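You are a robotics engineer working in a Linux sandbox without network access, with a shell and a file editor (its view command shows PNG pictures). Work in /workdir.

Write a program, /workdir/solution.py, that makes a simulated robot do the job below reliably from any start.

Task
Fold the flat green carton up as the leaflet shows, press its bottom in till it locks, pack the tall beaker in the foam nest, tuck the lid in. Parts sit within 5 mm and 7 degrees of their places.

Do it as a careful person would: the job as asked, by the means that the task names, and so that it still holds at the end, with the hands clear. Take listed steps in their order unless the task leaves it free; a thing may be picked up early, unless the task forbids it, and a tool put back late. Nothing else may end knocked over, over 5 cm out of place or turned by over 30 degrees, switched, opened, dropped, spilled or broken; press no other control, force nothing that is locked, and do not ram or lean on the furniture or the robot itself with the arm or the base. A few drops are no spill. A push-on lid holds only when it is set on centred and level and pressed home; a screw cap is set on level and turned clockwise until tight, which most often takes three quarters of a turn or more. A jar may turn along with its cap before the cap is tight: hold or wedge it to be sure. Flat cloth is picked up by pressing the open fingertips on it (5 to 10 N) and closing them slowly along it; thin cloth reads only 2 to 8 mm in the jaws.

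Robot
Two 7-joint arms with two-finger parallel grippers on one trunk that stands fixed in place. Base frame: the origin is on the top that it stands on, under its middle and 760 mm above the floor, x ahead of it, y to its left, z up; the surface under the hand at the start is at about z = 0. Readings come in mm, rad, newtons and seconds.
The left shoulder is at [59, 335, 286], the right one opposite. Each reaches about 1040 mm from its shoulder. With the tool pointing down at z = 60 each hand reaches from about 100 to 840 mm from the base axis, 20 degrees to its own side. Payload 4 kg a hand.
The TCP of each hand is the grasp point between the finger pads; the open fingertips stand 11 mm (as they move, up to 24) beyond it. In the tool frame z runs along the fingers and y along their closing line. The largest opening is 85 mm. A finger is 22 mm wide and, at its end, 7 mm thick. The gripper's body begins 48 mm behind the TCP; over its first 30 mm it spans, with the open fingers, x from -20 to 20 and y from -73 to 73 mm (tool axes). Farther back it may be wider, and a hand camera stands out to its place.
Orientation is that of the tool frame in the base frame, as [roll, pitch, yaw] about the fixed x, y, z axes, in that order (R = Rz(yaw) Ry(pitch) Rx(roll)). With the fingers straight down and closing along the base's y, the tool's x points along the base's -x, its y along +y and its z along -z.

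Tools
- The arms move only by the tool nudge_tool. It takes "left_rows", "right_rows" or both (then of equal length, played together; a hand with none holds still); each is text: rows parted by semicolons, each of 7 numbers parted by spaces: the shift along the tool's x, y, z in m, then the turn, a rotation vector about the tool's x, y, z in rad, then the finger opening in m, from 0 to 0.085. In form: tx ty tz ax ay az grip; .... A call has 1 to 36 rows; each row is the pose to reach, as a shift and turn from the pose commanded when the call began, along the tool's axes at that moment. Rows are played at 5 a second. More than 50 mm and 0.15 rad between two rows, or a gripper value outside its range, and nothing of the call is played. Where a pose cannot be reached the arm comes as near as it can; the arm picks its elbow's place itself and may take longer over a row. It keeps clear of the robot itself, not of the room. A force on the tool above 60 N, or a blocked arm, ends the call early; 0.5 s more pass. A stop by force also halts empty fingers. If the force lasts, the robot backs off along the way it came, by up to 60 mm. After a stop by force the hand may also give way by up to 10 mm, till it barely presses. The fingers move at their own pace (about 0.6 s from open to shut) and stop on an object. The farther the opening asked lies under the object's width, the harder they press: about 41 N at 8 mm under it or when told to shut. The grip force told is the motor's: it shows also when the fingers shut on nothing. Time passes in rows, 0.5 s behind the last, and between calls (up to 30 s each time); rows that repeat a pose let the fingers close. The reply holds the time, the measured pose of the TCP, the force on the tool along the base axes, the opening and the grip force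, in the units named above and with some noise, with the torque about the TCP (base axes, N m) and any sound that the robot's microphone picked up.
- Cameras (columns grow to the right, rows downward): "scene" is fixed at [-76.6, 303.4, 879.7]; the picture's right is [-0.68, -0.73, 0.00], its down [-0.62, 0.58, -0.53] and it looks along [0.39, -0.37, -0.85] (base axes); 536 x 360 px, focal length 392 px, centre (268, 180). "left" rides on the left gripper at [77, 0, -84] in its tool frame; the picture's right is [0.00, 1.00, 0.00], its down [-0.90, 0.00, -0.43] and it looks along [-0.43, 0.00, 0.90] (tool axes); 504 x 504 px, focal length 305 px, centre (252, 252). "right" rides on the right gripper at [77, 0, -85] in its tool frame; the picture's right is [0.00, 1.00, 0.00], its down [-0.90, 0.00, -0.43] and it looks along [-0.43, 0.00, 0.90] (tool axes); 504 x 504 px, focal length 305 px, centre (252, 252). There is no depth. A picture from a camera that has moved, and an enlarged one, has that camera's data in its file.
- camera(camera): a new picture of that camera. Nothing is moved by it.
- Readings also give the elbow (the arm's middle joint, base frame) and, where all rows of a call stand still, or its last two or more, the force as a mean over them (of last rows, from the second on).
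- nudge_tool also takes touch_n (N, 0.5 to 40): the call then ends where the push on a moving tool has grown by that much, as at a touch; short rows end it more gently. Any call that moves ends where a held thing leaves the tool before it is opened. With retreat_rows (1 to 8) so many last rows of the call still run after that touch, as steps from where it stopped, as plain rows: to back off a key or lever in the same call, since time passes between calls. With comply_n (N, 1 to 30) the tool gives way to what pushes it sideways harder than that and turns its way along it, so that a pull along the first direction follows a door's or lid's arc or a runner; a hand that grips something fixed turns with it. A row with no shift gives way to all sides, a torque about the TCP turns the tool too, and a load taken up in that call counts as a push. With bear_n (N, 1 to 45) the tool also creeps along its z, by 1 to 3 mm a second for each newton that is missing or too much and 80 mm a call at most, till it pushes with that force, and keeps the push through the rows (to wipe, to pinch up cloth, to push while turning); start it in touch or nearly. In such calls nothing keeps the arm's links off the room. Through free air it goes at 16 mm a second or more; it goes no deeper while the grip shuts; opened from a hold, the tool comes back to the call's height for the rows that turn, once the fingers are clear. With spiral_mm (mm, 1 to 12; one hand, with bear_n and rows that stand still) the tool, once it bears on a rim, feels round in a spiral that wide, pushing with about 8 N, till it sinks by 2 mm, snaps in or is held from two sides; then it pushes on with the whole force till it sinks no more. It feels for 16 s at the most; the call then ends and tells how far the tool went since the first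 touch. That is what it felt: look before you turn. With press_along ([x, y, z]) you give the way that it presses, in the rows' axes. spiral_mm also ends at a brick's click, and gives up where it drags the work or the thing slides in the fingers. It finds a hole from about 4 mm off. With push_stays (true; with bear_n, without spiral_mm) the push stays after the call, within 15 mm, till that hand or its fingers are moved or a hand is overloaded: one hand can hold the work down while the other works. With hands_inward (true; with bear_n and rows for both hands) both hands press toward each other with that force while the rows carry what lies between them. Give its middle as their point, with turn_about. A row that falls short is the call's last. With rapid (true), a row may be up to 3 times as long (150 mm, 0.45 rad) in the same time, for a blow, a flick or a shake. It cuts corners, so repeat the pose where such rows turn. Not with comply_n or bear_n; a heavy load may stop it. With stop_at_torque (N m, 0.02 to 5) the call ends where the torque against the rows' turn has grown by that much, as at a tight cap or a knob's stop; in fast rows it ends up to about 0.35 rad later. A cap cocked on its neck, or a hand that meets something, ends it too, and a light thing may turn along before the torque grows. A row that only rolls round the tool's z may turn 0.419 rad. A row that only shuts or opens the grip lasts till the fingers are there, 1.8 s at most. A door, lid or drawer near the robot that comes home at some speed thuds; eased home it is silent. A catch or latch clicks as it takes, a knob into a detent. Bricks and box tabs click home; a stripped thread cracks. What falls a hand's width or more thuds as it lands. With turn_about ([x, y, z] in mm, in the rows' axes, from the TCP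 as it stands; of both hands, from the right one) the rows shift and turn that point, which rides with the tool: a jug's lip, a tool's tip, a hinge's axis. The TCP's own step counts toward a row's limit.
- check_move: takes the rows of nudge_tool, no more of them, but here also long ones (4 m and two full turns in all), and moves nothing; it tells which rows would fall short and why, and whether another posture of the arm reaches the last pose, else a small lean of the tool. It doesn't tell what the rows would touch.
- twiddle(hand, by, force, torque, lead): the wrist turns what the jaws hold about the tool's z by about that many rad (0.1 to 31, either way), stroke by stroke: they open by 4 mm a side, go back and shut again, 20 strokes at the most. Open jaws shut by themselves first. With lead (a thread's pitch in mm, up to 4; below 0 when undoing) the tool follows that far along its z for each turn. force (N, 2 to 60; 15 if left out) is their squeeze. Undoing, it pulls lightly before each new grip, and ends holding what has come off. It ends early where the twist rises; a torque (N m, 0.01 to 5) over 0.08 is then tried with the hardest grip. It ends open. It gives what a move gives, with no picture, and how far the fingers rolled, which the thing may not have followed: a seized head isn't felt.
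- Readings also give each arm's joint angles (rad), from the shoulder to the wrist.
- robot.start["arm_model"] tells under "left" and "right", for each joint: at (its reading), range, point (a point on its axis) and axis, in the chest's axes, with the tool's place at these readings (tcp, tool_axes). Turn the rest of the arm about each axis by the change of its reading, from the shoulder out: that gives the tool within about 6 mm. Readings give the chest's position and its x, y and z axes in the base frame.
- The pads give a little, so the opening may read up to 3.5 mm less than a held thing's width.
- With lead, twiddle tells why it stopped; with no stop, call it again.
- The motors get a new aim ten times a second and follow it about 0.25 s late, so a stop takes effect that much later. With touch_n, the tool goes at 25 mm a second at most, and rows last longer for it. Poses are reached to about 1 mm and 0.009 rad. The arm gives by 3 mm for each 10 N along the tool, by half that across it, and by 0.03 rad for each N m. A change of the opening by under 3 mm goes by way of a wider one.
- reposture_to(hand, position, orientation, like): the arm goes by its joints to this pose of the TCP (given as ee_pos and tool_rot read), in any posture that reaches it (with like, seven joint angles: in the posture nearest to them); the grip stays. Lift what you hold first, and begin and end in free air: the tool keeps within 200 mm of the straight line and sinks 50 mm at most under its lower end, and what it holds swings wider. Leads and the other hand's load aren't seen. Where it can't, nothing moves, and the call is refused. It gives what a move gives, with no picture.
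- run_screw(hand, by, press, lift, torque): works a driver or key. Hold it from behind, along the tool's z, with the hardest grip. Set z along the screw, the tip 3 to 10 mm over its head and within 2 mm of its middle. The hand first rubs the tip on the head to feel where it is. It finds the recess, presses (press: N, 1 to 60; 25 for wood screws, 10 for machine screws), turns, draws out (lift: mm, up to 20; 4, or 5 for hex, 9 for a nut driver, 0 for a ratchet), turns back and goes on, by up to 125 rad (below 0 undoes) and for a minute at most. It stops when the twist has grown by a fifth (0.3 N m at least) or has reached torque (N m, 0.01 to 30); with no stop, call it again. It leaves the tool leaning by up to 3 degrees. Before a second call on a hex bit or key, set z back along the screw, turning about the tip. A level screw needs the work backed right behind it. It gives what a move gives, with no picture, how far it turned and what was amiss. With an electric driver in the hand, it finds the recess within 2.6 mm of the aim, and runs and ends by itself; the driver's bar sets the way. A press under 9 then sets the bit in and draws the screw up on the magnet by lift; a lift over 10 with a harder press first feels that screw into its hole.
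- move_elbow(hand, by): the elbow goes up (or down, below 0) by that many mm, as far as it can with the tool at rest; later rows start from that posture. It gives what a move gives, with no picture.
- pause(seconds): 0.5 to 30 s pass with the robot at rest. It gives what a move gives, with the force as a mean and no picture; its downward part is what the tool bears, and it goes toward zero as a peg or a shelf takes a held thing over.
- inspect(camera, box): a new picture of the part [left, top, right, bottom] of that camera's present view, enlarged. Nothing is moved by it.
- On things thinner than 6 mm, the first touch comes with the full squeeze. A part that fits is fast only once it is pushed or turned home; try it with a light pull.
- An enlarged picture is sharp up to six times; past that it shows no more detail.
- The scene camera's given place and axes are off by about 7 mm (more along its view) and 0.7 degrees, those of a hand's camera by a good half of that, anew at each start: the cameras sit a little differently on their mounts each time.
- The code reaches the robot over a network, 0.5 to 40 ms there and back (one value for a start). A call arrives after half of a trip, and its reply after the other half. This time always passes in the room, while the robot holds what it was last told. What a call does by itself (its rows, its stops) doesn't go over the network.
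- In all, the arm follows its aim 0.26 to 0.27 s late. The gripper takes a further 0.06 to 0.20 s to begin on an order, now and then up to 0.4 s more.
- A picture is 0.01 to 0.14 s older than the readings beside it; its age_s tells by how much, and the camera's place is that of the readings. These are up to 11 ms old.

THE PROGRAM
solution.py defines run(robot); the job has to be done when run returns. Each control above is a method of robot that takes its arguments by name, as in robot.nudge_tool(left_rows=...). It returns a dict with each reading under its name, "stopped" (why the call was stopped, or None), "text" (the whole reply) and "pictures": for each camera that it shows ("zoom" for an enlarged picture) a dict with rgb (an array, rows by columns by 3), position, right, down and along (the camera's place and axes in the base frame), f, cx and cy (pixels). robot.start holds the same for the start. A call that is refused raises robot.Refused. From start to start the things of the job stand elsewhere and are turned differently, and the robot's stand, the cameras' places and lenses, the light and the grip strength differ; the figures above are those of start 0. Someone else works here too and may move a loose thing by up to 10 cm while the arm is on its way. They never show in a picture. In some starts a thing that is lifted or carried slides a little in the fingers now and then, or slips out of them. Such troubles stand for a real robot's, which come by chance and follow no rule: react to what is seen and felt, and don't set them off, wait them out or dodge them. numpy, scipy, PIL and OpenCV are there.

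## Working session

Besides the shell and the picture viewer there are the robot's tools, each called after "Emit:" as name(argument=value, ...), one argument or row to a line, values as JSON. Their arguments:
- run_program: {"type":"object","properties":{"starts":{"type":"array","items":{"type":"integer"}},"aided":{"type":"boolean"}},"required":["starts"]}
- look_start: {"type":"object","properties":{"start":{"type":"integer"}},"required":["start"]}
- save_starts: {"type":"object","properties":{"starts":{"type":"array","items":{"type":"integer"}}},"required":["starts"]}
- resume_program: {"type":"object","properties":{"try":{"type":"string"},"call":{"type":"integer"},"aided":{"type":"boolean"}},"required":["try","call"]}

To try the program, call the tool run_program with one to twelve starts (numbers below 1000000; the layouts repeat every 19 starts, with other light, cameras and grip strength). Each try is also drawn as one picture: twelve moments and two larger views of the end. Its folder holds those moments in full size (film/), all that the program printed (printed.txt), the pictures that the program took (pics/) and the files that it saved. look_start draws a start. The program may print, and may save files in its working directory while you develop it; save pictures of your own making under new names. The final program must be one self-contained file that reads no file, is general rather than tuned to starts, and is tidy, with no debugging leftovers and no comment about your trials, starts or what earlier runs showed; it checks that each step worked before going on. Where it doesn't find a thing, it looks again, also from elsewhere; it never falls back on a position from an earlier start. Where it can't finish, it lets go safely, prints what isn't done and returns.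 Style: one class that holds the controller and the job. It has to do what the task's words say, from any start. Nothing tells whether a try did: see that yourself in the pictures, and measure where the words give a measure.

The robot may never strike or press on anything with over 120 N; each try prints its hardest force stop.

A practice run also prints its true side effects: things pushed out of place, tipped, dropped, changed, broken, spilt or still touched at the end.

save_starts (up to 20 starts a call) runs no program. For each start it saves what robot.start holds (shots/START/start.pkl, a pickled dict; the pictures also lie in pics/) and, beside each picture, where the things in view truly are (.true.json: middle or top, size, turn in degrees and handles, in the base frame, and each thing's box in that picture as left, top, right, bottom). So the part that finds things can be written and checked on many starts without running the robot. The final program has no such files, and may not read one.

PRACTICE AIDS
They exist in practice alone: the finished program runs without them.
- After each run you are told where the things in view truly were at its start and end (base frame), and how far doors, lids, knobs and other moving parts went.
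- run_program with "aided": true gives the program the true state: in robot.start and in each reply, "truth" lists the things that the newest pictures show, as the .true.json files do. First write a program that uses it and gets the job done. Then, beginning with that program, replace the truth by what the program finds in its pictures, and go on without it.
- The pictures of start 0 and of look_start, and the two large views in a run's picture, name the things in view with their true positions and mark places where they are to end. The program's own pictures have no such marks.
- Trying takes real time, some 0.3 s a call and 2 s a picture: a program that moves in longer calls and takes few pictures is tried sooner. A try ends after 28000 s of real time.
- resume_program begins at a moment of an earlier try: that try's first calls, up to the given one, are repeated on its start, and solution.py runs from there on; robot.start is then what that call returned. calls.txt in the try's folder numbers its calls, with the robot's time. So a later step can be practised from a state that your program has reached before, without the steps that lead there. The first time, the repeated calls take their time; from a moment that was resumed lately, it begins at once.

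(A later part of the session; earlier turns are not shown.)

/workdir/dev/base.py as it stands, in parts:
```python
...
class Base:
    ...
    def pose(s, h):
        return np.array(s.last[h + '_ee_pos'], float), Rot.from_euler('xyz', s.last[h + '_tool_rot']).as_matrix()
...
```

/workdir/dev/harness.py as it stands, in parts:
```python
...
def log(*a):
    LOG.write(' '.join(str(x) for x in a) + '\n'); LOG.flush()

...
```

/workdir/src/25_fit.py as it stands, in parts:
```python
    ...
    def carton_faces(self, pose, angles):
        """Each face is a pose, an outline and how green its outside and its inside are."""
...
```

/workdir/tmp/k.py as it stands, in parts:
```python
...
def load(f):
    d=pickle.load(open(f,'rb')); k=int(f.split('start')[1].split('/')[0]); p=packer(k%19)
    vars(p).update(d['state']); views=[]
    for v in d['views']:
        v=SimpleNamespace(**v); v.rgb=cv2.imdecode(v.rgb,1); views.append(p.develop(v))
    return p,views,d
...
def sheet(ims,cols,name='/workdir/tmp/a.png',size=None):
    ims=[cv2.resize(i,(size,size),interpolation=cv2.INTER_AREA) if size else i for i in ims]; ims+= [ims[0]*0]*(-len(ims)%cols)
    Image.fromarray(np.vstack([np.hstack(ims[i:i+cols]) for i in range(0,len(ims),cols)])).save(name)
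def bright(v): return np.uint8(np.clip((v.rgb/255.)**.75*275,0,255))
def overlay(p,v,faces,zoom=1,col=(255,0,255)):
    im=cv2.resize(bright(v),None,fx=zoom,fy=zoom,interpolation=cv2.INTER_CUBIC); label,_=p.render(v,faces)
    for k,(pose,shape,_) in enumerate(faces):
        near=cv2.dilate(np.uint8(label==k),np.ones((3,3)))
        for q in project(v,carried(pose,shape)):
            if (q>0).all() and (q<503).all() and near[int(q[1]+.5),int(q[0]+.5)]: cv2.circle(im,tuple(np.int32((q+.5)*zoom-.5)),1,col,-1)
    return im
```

Emit:
run_program(
  starts=[2,3,4,6,7,8],
  aided=true,
)

```text
start 2: the program ran to its end; ended at 312 s after 193 calls; force stops 0; side effects: beaker is still touched; picture: runs/040_start2/film.png
truly, at the start (base frame, mm): green beaker carton middle [291.0, 129.0, 0.0], turned 38.0 degrees; foam nest middle [257.0, -135.0, 32.0], turned 76.0 degrees; tall beaker middle [418.0, -169.0, 54.0], turned -132.0 degrees; tuck flap middle [607.0, 113.0, 235.0], turned to 63.0 degrees (shut 90.0, open 0.0); tuck flap middle [622.0, -121.0, 270.0], turned to 78.0 degrees (shut 90.0, open 0.0); front wall middle [611.0, 113.0, 178.0], turned to 89.9 degrees (shut 0.0, open 90.0); front wall middle [618.0, -121.0, 178.0], turned to 90.0 degrees (shut 0.0, open 90.0); lid middle [660.0, 113.0, 242.0], turned to 87.2 degrees (shut 90.0, open -15.0); first dust flap middle [664.0, -156.0, 242.0], turned to 80.0 degrees (shut 90.0, open 0.0); tuck flap middle [613.0, 117.0, 111.0], turned to 58.0 degrees (shut 90.0, open 0.0); other side wall middle [661.0, 167.0, 180.0], turned to 89.9 degrees (shut 0.0, open 90.0); lid middle [672.0, -122.0, 259.0], turned to 67.0 degrees (shut 90.0, open -15.0); tuck flap middle [620.0,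 235.0, 133.0], turned to 86.0 degrees (shut 90.0, open 0.0); second dust flap middle [666.0, -87.0, 242.0], turned to 80.0 degrees (shut 90.0, open 0.0); tuck flap middle [612.0, -115.0, 111.0], turned to 58.0 degrees (shut 90.0, open 0.0); front wall middle [616.0, -4.0, 178.0], turned to 89.9 degrees (shut 0.0, open 90.0)
truly, at the end (base frame, mm): green beaker carton middle [382.0, 128.0, 60.0], turned 176.0 degrees; foam nest middle [383.0, 179.0, 28.0], turned -4.0 degrees; tall beaker middle [383.0, 180.0, 294.0], turned -179.0 degrees; green beaker carton tuck flap middle [382.0, 125.0, 227.0], turned to -0.0 degrees (shut 90.0, open 0.0); green beaker carton lid middle [382.0, 126.0, 169.0], turned to -1.5 degrees (shut 90.0, open 0.0); green beaker carton first dust flap middle [324.0, 184.0, 138.0], turned to -16.8 degrees (shut 90.0, open 0.0); green beaker carton second dust flap middle [445.0, 176.0, 138.0], turned to -16.1 degrees (shut 90.0, open 0.0); green beaker carton side wall middle [330.0, 181.0, 59.0], turned to 89.0 degrees (shut 90.0, open 4.0); green beaker carton front wall middle [387.0, 227.0, 58.0], turned to 89.0 degrees (shut 90.0, open 4.0); green beaker carton other side wall middle [439.0, 173.0, 59.0], turned to 89.0 degrees (shut 90.0, open 4.0); lid middle [660.0, 113.0, 242.0], turned to 87.2 degrees (shut 90.0, open -15.0); tuck flap middle [620.0, -4.0, 267.0], turned to 87.0 degrees (shut 90.0, open 0.0); second dust flap middle [663.0, 31.0, 242.0], turned to 80.0 degrees (shut 90.0, open 0.0); front wall middle [616.0, -4.0, 178.0], turned to 89.9 degrees (shut 0.0, open 90.0); second hooked bottom flap middle [323.0, 353.0, 38.0], turned to 3.6 degrees (shut 90.0, open 0.0); other side wall middle [666.0, 51.0, 179.0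], turned to 89.9 degrees (shut 0.0, open 90.0)
truly, parts that move: tuck flap turns from 90 (shut) to 0 (open) degrees: 63 at the start, 63 to 63 on the way, 63 at the end; tuck flap turns from 90 (shut) to 0 (open) degrees: 78 at the start, 78 to 78 on the way, 78 at the end; front wall turns from 0 (shut) to 90 (open) degrees: 89.9 at the start, 89.9 to 89.9 on the way, 89.9 at the end; front wall turns from 0 (shut) to 90 (open) degrees: 90 at the start, 90 to 90 on the way, 90 at the end; lid turns from 90 (shut) to -15 (open) degrees: 87.2 at the start, 87.2 to 87.2 on the way, 87.2 at the end; first dust flap turns from 90 (shut) to 0 (open) degrees: 80 at the start, 80 to 88.5 on the way, 80 at the end; tuck flap turns from 90 (shut) to 0 (open) degrees: 58 at the start, 58 to 58 on the way, 58 at the end; other side wall turns from 0 (shut) to 90 (open) degrees: 89.9 at the start, 89.9 to 90 on the way, 89.9 at the end
fold_bottom: the left hand was stopped: stopped in row 12 (left hand): the arm was blocked; the commanded pose is now the measured one
insert_beaker: the beaker did not come to stand in the nest

start 3: the program ran to its end; ended at 430 s after 245 calls; force stops 0; side effects: none; picture: runs/040_start3/film.png
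truly, at the start (base frame, mm): green beaker carton middle [271.0, 124.0, 0.0], turned 34.0 degrees; foam nest middle [241.0, -90.0, 32.0], turned -18.0 degrees; tall beaker middle [478.0, -95.0, 50.0], turned 85.0 degrees; tuck flap middle [607.0, 213.0, 235.0], turned to 63.0 degrees (shut 90.0, open 0.0); tuck flap middle [622.0, -21.0, 270.0], turned to 78.0 degrees (shut 90.0, open 0.0); front wall middle [611.0, 213.0, 178.0], turned to 89.9 degrees (shut 0.0, open 90.0); lid middle [660.0, 213.0, 242.0], turned to 87.2 degrees (shut 90.0, open -15.0); first dust flap middle [664.0, -56.0, 242.0], turned to 80.0 degrees (shut 90.0, open 0.0); front wall middle [616.0, 96.0, 178.0], turned to 89.9 degrees (shut 0.0, open 90.0); front wall middle [618.0, -21.0, 178.0], turned to 90.0 degrees (shut 0.0, open 90.0); tuck flap middle [613.0, 217.0, 111.0], turned to 58.0 degrees (shut 90.0, open 0.0); lid middle [672.0, -22.0, 259.0], turned to 67.0 degrees (shut 90.0, open -15.0); other side wall middle [662.0, 267.0, 180.0], turned to 89.9 degrees (shut 0.0, open 90.0); side wall middle [660.0, 158.0, 179.0], turned to 89.9 degrees (shut 0.0, open 90.0); side wall middle [667.0, -76.0, 179.0], turned to 90.0 degrees (shut 0.0, open 90.0); tuck flap middle [620.0, 335.0, 133.0], turned to 86.0 degrees (shut 90.0, open 0.0)
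truly, at the end (base frame, mm): green beaker carton middle [382.0, 157.0, 60.0], turned 178.0 degrees; green beaker carton lid middle [383.0, 207.0, 122.0], turned to 87.7 degrees (shut 90.0, open 0.0); green beaker carton tuck flap middle [385.0, 254.0, 114.0], turned to 98.4 degrees (shut 90.0, open 0.0); green beaker carton first dust flap middle [348.0, 211.0, 119.0], turned to 88.5 degrees (shut 90.0, open 0.0); green beaker carton front wall middle [384.0, 256.0, 58.0], turned to 89.3 degrees (shut 90.0, open 4.0); front wall middle [611.0, 213.0, 178.0], turned to 89.9 degrees (shut 0.0, open 90.0); green beaker carton side wall middle [328.0, 209.0, 59.0], turned to 89.3 degrees (shut 90.0, open 4.0); green beaker carton other side wall middle [437.0, 205.0, 59.0], turned to 89.3 degrees (shut 90.0, open 4.0); tuck flap middle [620.0, 96.0, 267.0], turned to 87.0 degrees (shut 90.0, open 0.0); front wall middle [616.0, 96.0, 178.0], turned to 89.9 degrees (shut 0.0, open 90.0); tuck flap middle [613.0, 217.0, 111.0], turned to 58.0 degrees (shut 90.0, open 0.0); green beaker carton notched bottom flap middle [383.0, 227.0, 3.0], turned to 89.8 degrees (shut 90.0, open 0.0); lid middle [669.0, 96.0, 258.0], turned to 68.5 degrees (shut 90.0, open -15.0); notched bottom flap middle [641.0, 213.0, 122.0], turned to 89.9 degrees (shut 90.0, open 0.0); other side wall middle [666.0, 151.0, 179.0], turned to 89.9 degrees (shut 0.0, open 90.0); first dust flap middle [662.0, 61.0, 242.0], turned to 80.0 degrees (shut 90.0, open 0.0)
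truly, parts that move: tuck flap turns from 90 (shut) to 0 (open) degrees: 63 at the start, 63 to 63 on the way, 63 at the end; tuck flap turns from 90 (shut) to 0 (open) degrees: 78 at the start, 78 to 78 on the way, 78 at the end; front wall turns from 0 (shut) to 90 (open) degrees: 89.9 at the start, 89.9 to 89.9 on the way, 89.9 at the end; lid turns from 90 (shut) to -15 (open) degrees: 87.2 at the start, 87.2 to 87.2 on the way, 87.2 at the end; first dust flap turns from 90 (shut) to 0 (open) degrees: 80 at the start, 80 to 88.5 on the way, 80 at the end; front wall turns from 0 (shut) to 90 (open) degrees: 89.9 at the start, 89.9 to 89.9 on the way, 89.9 at the end; front wall turns from 0 (shut) to 90 (open) degrees: 90 at the start, 90 to 90 on the way, 90 at the end; tuck flap turns from 90 (shut) to 0 (open) degrees: 58 at the start, 58 to 58 on the way, 58 at the end

start 4: the program ran to its end; ended at 428 s after 240 calls; force stops 0; side effects: none; picture: runs/040_start4/film.png
truly, at the start (base frame, mm): green beaker carton middle [346.0, 154.0, 0.0], turned -166.0 degrees; foam nest middle [189.0, -110.0, 32.0], turned 139.0 degrees; tall beaker middle [320.0, -261.0, 29.0], turned 2.0 degrees; tuck flap middle [572.0, -71.0, 270.0], turned to 78.0 degrees (shut 90.0, open 0.0); tuck flap middle [557.0, 163.0, 235.0], turned to 63.0 degrees (shut 90.0, open 0.0); front wall middle [568.0, -71.0, 178.0], turned to 90.0 degrees (shut 0.0, open 90.0); first dust flap middle [614.0, -106.0, 242.0], turned to 80.0 degrees (shut 90.0, open 0.0); lid middle [622.0, -72.0, 259.0], turned to 67.0 degrees (shut 90.0, open -15.0); second dust flap middle [616.0, -37.0, 242.0], turned to 80.0 degrees (shut 90.0, open 0.0); side wall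 middle [617.0, -126.0, 179.0], turned to 90.0 degrees (shut 0.0, open 90.0); front wall middle [561.0, 163.0, 178.0], turned to 89.9 degrees (shut 0.0, open 90.0); lid middle [610.0, 163.0, 242.0], turned to 87.2 degrees (shut 90.0, open -15.0); tuck flap middle [562.0, -65.0, 111.0], turned to 58.0 degrees (shut 90.0, open 0.0); tuck flap middle [570.0, 46.0, 267.0], turned to 87.0 degrees (shut 90.0, open 0.0); notched bottom flap middle [598.0, -71.0, 123.0], turned to 89.8 degrees (shut 90.0, open 0.0); other side wall middle [619.0, -17.0, 179.0], turned to 90.0 degrees (shut 0.0, open 90.0)
truly, at the end (base frame, mm): green beaker carton middle [382.0, 157.0, 60.0], turned 176.0 degrees; green beaker carton lid middle [385.0, 206.0, 121.0], turned to 88.1 degrees (shut 90.0, open 0.0); tuck flap middle [557.0, 163.0, 235.0], turned to 63.0 degrees (shut 90.0, open 0.0); green beaker carton first dust flap middle [351.0, 212.0, 119.0], turned to 88.7 degrees (shut 90.0, open 0.0); green beaker carton tuck flap middle [389.0, 254.0, 113.0], turned to 97.7 degrees (shut 90.0, open 0.0); front wall middle [561.0, 163.0, 178.0], turned to 89.9 degrees (shut 0.0, open 90.0); lid middle [610.0, 163.0, 242.0], turned to 87.2 degrees (shut 90.0, open -15.0); green beaker carton front wall middle [388.0, 256.0, 58.0], turned to 89.3 degrees (shut 90.0, open 4.0); tuck flap middle [570.0, 285.0, 133.0], turned to 86.0 degrees (shut 90.0, open 0.0); other side wall middle [611.0, 217.0, 180.0], turned to 89.9 degrees (shut 0.0, open 90.0); green beaker carton side wall middle [330.0, 210.0, 59.0], turned to 89.3 degrees (shut 90.0, open 4.0); tuck flap middle [570.0, 46.0, 267.0], turned to 87.0 degrees (shut 90.0, open 0.0); tuck flap middle [563.0, 167.0, 111.0], turned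 to 58.0 degrees (shut 90.0, open 0.0); second dust flap middle [613.0, 81.0, 242.0], turned to 80.0 degrees (shut 90.0, open 0.0); notched bottom flap middle [591.0, 163.0, 122.0], turned to 89.9 degrees (shut 90.0, open 0.0); side wall middle [610.0, 108.0, 179.0], turned to 89.9 degrees (shut 0.0, open 90.0)
truly, parts that move: tuck flap turns from 90 (shut) to 0 (open) degrees: 78 at the start, 78 to 78 on the way, 78 at the end; tuck flap turns from 90 (shut) to 0 (open) degrees: 63 at the start, 63 to 63 on the way, 63 at the end; front wall turns from 0 (shut) to 90 (open) degrees: 90 at the start, 90 to 90 on the way, 90 at the end; first dust flap turns from 90 (shut) to 0 (open) degrees: 80 at the start, 80 to 88.5 on the way, 82 at the end; lid turns from 90 (shut) to -15 (open) degrees: 67 at the start, 67 to 67 on the way, 67 at the end; second dust flap turns from 90 (shut) to 0 (open) degrees: 80 at the start, 80 to 80 on the way, 80 at the end; side wall turns from 0 (shut) to 90 (open) degrees: 90 at the start, 89.9 to 90 on the way, 89.9 at the end; front wall turns from 0 (shut) to 90 (open) degrees: 89.9 at the start, 89.9 to 89.9 on the way, 89.9 at the end

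start 6: the program ran to its end; ended at 187 s after 120 calls; force stops 0; side effects: none; picture: runs/040_start6/film.png
truly, at the start (base frame, mm): green beaker carton middle [350.0, 368.0, 0.0], turned -94.0 degrees; foam nest middle [226.0, 38.0, 32.0], turned -139.0 degrees; tall beaker middle [389.0, 11.0, 54.0], turned 137.0 degrees; tuck flap middle [619.0, 551.0, 141.0], turned to 87.0 degrees (shut 90.0, open 0.0); tuck flap middle [620.0, 435.0, 133.0], turned to 86.0 degrees (shut 90.0, open 0.0); tuck flap middle [622.0, 79.0, 270.0], turned to 78.0 degrees (shut 90.0, open 0.0); beaker board middle [317.0, 34.0, 4.0], turned -77.0 degrees; front wall middle [618.0, 79.0, 178.0], turned to 90.0 degrees (shut 0.0, open 90.0); front wall middle [611.0, 313.0, 178.0], turned to 89.9 degrees (shut 0.0, open 90.0); other side wall middle [662.0, 367.0, 180.0], turned to 89.9 degrees (shut 0.0, open 90.0); first dust flap middle [661.0, 515.0, 121.0], turned to 82.0 degrees (shut 90.0, open 0.0); lid middle [660.0, 313.0, 242.0], turned to 87.2 degrees (shut 90.0, open -15.0); lid middle [668.0, 549.0, 135.0], turned to 72.0 degrees (shut 90.0, open -15.0); second dust flap middle [666.0, 468.0, 121.0], turned to 84.5 degrees (shut 90.0, open 0.0); lid middle [670.0, 433.0, 131.0], turned to 76.5 degrees (shut 90.0, open -15.0); gift carton blank middle [400.0, 575.0, 38.0], turned -90.0 degrees
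truly, at the end (base frame, mm): green beaker carton middle [378.0, 113.0, 66.0], turned 73.0 degrees; foam nest middle [221.0, 38.0, 32.0], turned -140.0 degrees; tall beaker middle [389.0, 11.0, 54.0], turned 137.0 degrees; tuck flap middle [607.0, 313.0, 235.0], turned to 63.0 degrees (shut 90.0, open 0.0); count key middle [239.0, -108.0, 37.0], slid to -0.0 (shut 0.0, open 5.0); zero key middle [239.0, -147.0, 37.0], slid to -0.0 (shut 0.0, open 5.0); second hooked bottom flap middle [323.0, 553.0, 38.0], turned to 3.6 degrees (shut 90.0, open 0.0); bottom tongue flap middle [315.0, 574.0, 40.0], turned to -3.5 degrees (shut 90.0, open 0.0); second hooked bottom flap middle [320.0, 561.0, 35.0], turned to 3.2 degrees (shut 90.0, open 0.0); green beaker carton first hooked bottom flap middle [308.0, 124.0, 104.0], turned to 74.5 degrees (shut 90.0, open 0.0); green beaker carton bottom tongue flap middle [300.0, 80.0, 73.0], turned to -2.4 degrees (shut 90.0, open 0.0); second hooked bottom flap middle [309.0, 557.0, 31.0], turned to 2.5 degrees (shut 90.0, open 0.0); tally counter middle [255.0, -125.0, 23.0], turned -90.0 degrees; bottom tongue flap middle [312.0, 581.0, 37.0], turned to -3.7 degrees (shut 90.0, open 0.0); second hooked bottom flap middle [293.0, 558.0, 29.0], turned to 3.7 degrees (shut 90.0, open 0.0); tuck flap middle [622.0, 79.0, 270.0], turned to 78.0 degrees (shut 90.0, open 0.0)
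truly, parts that move: tuck flap turns from 90 (shut) to 0 (open) degrees: 87 at the start, 87 to 87 on the way, 87 at the end; tuck flap turns from 90 (shut) to 0 (open) degrees: 86 at the start, 86 to 86 on the way, 86 at the end; tuck flap turns from 90 (shut) to 0 (open) degrees: 78 at the start, 78 to 78 on the way, 78 at the end; front wall turns from 0 (shut) to 90 (open) degrees: 90 at the start, 90 to 90 on the way, 90 at the end; front wall turns from 0 (shut) to 90 (open) degrees: 89.9 at the start, 89.9 to 89.9 on the way, 89.9 at the end; other side wall turns from 0 (shut) to 90 (open) degrees: 89.9 at the start, 89.9 to 89.9 on the way, 89.9 at the end; first dust flap turns from 90 (shut) to 0 (open) degrees: 82 at the start, 80 to 82 on the way, 80 at the end; lid turns from 90 (shut) to -15 (open) degrees: 87.2 at the start, 87.2 to 87.2 on the way, 87.2 at the end
fold_bottom: the left hand was stopped: stopped in row 12 (left hand): the arm was blocked; the commanded pose is now the measured one
survey: the carton is not seen on the table

start 7: the program ran to its end; ended at 390 s after 225 calls; force stops 0; side effects: none; picture: runs/040_start7/film.png
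truly, at the start (base frame, mm): green beaker carton middle [310.0, 337.0, 0.0], turned -103.0 degrees; foam nest middle [211.0, 68.0, 32.0], turned -96.0 degrees; tall beaker middle [371.0, 66.0, 54.0], turned 52.0 degrees; beaker board middle [305.0, 30.0, 4.0], turned -98.0 degrees; tuck flap middle [607.0, 313.0, 235.0], turned to 63.0 degrees (shut 90.0, open 0.0); front wall middle [618.0, 79.0, 178.0], turned to 90.0 degrees (shut 0.0, open 90.0); tuck flap middle [620.0, 435.0, 133.0], turned to 86.0 degrees (shut 90.0, open 0.0); tuck flap middle [619.0, 551.0, 141.0], turned to 87.0 degrees (shut 90.0, open 0.0); gift carton blank middle [400.0, 575.0, 38.0], turned -90.0 degrees; gift carton blank middle [387.0, 573.0, 33.0], turned -93.0 degrees; second hooked bottom flap middle [323.0, 553.0, 38.0], turned to 3.6 degrees (shut 90.0, open 0.0); gift carton blank middle [373.0, 568.0, 30.0], turned -98.0 degrees; front wall middle [611.0, 313.0, 178.0], turned to 89.9 degrees (shut 0.0, open 90.0); second hooked bottom flap middle [320.0, 561.0, 35.0], turned to 3.2 degrees (shut 90.0, open 0.0); tuck flap middle [612.0, 85.0, 111.0], turned to 58.0 degrees (shut 90.0, open 0.0); lid middle [481.0, 553.0, 25.0], turned to 5.1 degrees (shut 90.0, open -15.0)
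truly, at the end (base frame, mm): green beaker carton middle [385.0, 186.0, 60.0], turned 177.0 degrees; green beaker carton lid middle [387.0, 236.0, 121.0], turned to 88.6 degrees (shut 90.0, open 0.0); green beaker carton first dust flap middle [352.0, 241.0, 119.0], turned to 89.0 degrees (shut 90.0, open 0.0); green beaker carton tuck flap middle [389.0, 283.0, 112.0], turned to 97.7 degrees (shut 90.0, open 0.0); green beaker carton front wall middle [388.0, 285.0, 58.0], turned to 89.2 degrees (shut 90.0, open 4.0); front wall middle [611.0, 313.0, 178.0], turned to 89.9 degrees (shut 0.0, open 90.0); green beaker carton side wall middle [332.0, 238.0, 59.0], turned to 89.2 degrees (shut 90.0, open 4.0); green beaker carton other side wall middle [441.0, 233.0, 59.0], turned to 89.3 degrees (shut 90.0, open 4.0); front wall middle [616.0, 196.0, 178.0], turned to 89.9 degrees (shut 0.0, open 90.0); tuck flap middle [622.0, 79.0, 270.0], turned to 78.0 degrees (shut 90.0, open 0.0); side wall middle [660.0, 258.0, 179.0], turned to 89.9 degrees (shut 0.0, open 90.0); tuck flap middle [613.0, 317.0, 111.0], turned to 58.0 degrees (shut 90.0, open 0.0); tuck flap middle [612.0, 202.0, 111.0], turned to 58.0 degrees (shut 90.0, open 0.0); green beaker carton notched bottom flap middle [387.0, 256.0, 3.0], turned to 89.8 degrees (shut 90.0, open 0.0); front wall middle [618.0, 79.0, 178.0], turned to 90.0 degrees (shut 0.0, open 90.0); notched bottom flap middle [646.0, 196.0, 122.0], turned to 89.9 degrees (shut 90.0, open 0.0)
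truly, parts that move: tuck flap turns from 90 (shut) to 0 (open) degrees: 63 at the start, 63 to 63 on the way, 63 at the end; front wall turns from 0 (shut) to 90 (open) degrees: 90 at the start, 90 to 90 on the way, 90 at the end; tuck flap turns from 90 (shut) to 0 (open) degrees: 86 at the start, 86 to 86 on the way, 86 at the end; tuck flap turns from 90 (shut) to 0 (open) degrees: 87 at the start, 87 to 87 on the way, 87 at the end; second hooked bottom flap turns from 90 (shut) to 0 (open) degrees: 3.6 at the start, 3.6 to 3.6 on the way, 3.6 at the end; front wall turns from 0 (shut) to 90 (open) degrees: 89.9 at the start, 89.9 to 89.9 on the way, 89.9 at the end; second hooked bottom flap turns from 90 (shut) to 0 (open) degrees: 3.2 at the start, 3.2 to 3.2 on the way, 3.2 at the end; tuck flap turns from 90 (shut) to 0 (open) degrees: 58 at the start, 58 to 58 on the way, 58 at the end

start 8: the program ran to its end; ended at 387 s after 228 calls; force stops 0; side effects: none; picture: runs/040_start8/film.png
truly, at the start (base frame, mm): green beaker carton middle [366.0, 385.0, 0.0], turned 26.0 degrees; foam nest middle [258.0, 169.0, 32.0], turned 20.0 degrees; tall beaker middle [439.0, 134.0, 54.0], turned -166.0 degrees; tuck flap middle [607.0, 413.0, 235.0], turned to 63.0 degrees (shut 90.0, open 0.0); front wall middle [611.0, 413.0, 178.0], turned to 89.9 degrees (shut 0.0, open 90.0); tuck flap middle [620.0, 535.0, 133.0], turned to 86.0 degrees (shut 90.0, open 0.0); lid middle [661.0, 413.0, 242.0], turned to 87.2 degrees (shut 90.0, open -15.0); tuck flap middle [613.0, 417.0, 111.0], turned to 58.0 degrees (shut 90.0, open 0.0); other side wall middle [662.0, 467.0, 180.0], turned to 89.9 degrees (shut 0.0, open 90.0);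 green beaker carton first dust flap middle [426.0, 502.0, 4.0], turned to -0.0 degrees (shut 90.0, open 0.0); green beaker carton front wall middle [454.0, 426.0, 9.0], turned to 4.0 degrees (shut 90.0, open 4.0); green beaker carton side wall middle [458.0, 429.0, 4.0], turned to 4.0 degrees (shut 90.0, open 4.0); tuck flap middle [620.0, 296.0, 267.0], turned to 87.0 degrees (shut 90.0, open 0.0); green beaker carton second dust flap middle [329.0, 455.0, 6.0], turned to 0.0 degrees (shut 90.0, open 0.0); notched bottom flap middle [641.0, 413.0, 122.0], turned to 89.9 degrees (shut 90.0, open 0.0); green beaker carton other side wall middle [361.0, 383.0, 6.0], turned to 4.0 degrees (shut 90.0, open 4.0)
truly, at the end (base frame, mm): green beaker carton middle [372.0, -31.0, 59.0], turned 172.0 degrees; foam nest middle [378.0, 19.0, 33.0], turned 172.0 degrees; tall beaker middle [378.0, 12.0, 66.0], turned 176.0 degrees; green beaker carton tuck flap middle [364.0, -87.0, 205.0], turned to 86.6 degrees (shut 90.0, open 0.0); green beaker carton second dust flap middle [414.0, 8.0, 136.0], turned to 54.5 degrees (shut 90.0, open 0.0); green beaker carton first dust flap middle [339.0, 18.0, 136.0], turned to 54.4 degrees (shut 90.0, open 0.0); green beaker carton lid middle [367.0, -66.0, 159.0], turned to -29.3 degrees (shut 90.0, open 0.0); tuck flap middle [622.0, 179.0, 270.0], turned to 78.0 degrees (shut 90.0, open 0.0); first dust flap middle [665.0, 144.0, 242.0], turned to 80.0 degrees (shut 90.0, open 0.0); lid middle [672.0, 178.0, 259.0], turned to 67.0 degrees (shut 90.0, open -15.0); green beaker carton front wall middle [383.0, 67.0, 69.0], turned to 88.9 degrees (shut 90.0, open 4.0); front wall middle [618.0, 179.0, 178.0], turned to 90.0 degrees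 (shut 0.0, open 90.0); tuck flap middle [620.0, 296.0, 267.0], turned to 87.0 degrees (shut 90.0, open 0.0); green beaker carton other side wall middle [432.0, 11.0, 65.0], turned to 88.9 degrees (shut 90.0, open 4.0); green beaker carton side wall middle [323.0, 25.0, 65.0], turned to 88.9 degrees (shut 90.0, open 4.0); side wall middle [667.0, 124.0, 179.0], turned to 90.0 degrees (shut 0.0, open 90.0)
truly, parts that move: tuck flap turns from 90 (shut) to 0 (open) degrees: 63 at the start, 63 to 63 on the way, 63 at the end; front wall turns from 0 (shut) to 90 (open) degrees: 89.9 at the start, 89.9 to 90 on the way, 90 at the end; tuck flap turns from 90 (shut) to 0 (open) degrees: 86 at the start, 86 to 86 on the way, 86 at the end; lid turns from 90 (shut) to -15 (open) degrees: 87.2 at the start, 67 to 87.2 on the way, 67 at the end; tuck flap turns from 90 (shut) to 0 (open) degrees: 58 at the start, 58 to 58 on the way, 58 at the end; other side wall turns from 0 (shut) to 90 (open) degrees: 89.9 at the start, 89.9 to 90 on the way, 90 at the end; green beaker carton first dust flap turns from 90 (shut) to 0 (open) degrees: -0 at the start, -42.4 to 105.4 on the way, 54.4 at the end; green beaker carton front wall turns from 90 (shut) to 4 (open) degrees: 4 at the start, 4 to 91.3 on the way, 88.9 at the end
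fold_bottom: the left hand was stopped: stopped in row 12 (left hand): the arm was blocked; the commanded pose is now the measured one
squeeze_tuck: it found no way there; nothing moved
```

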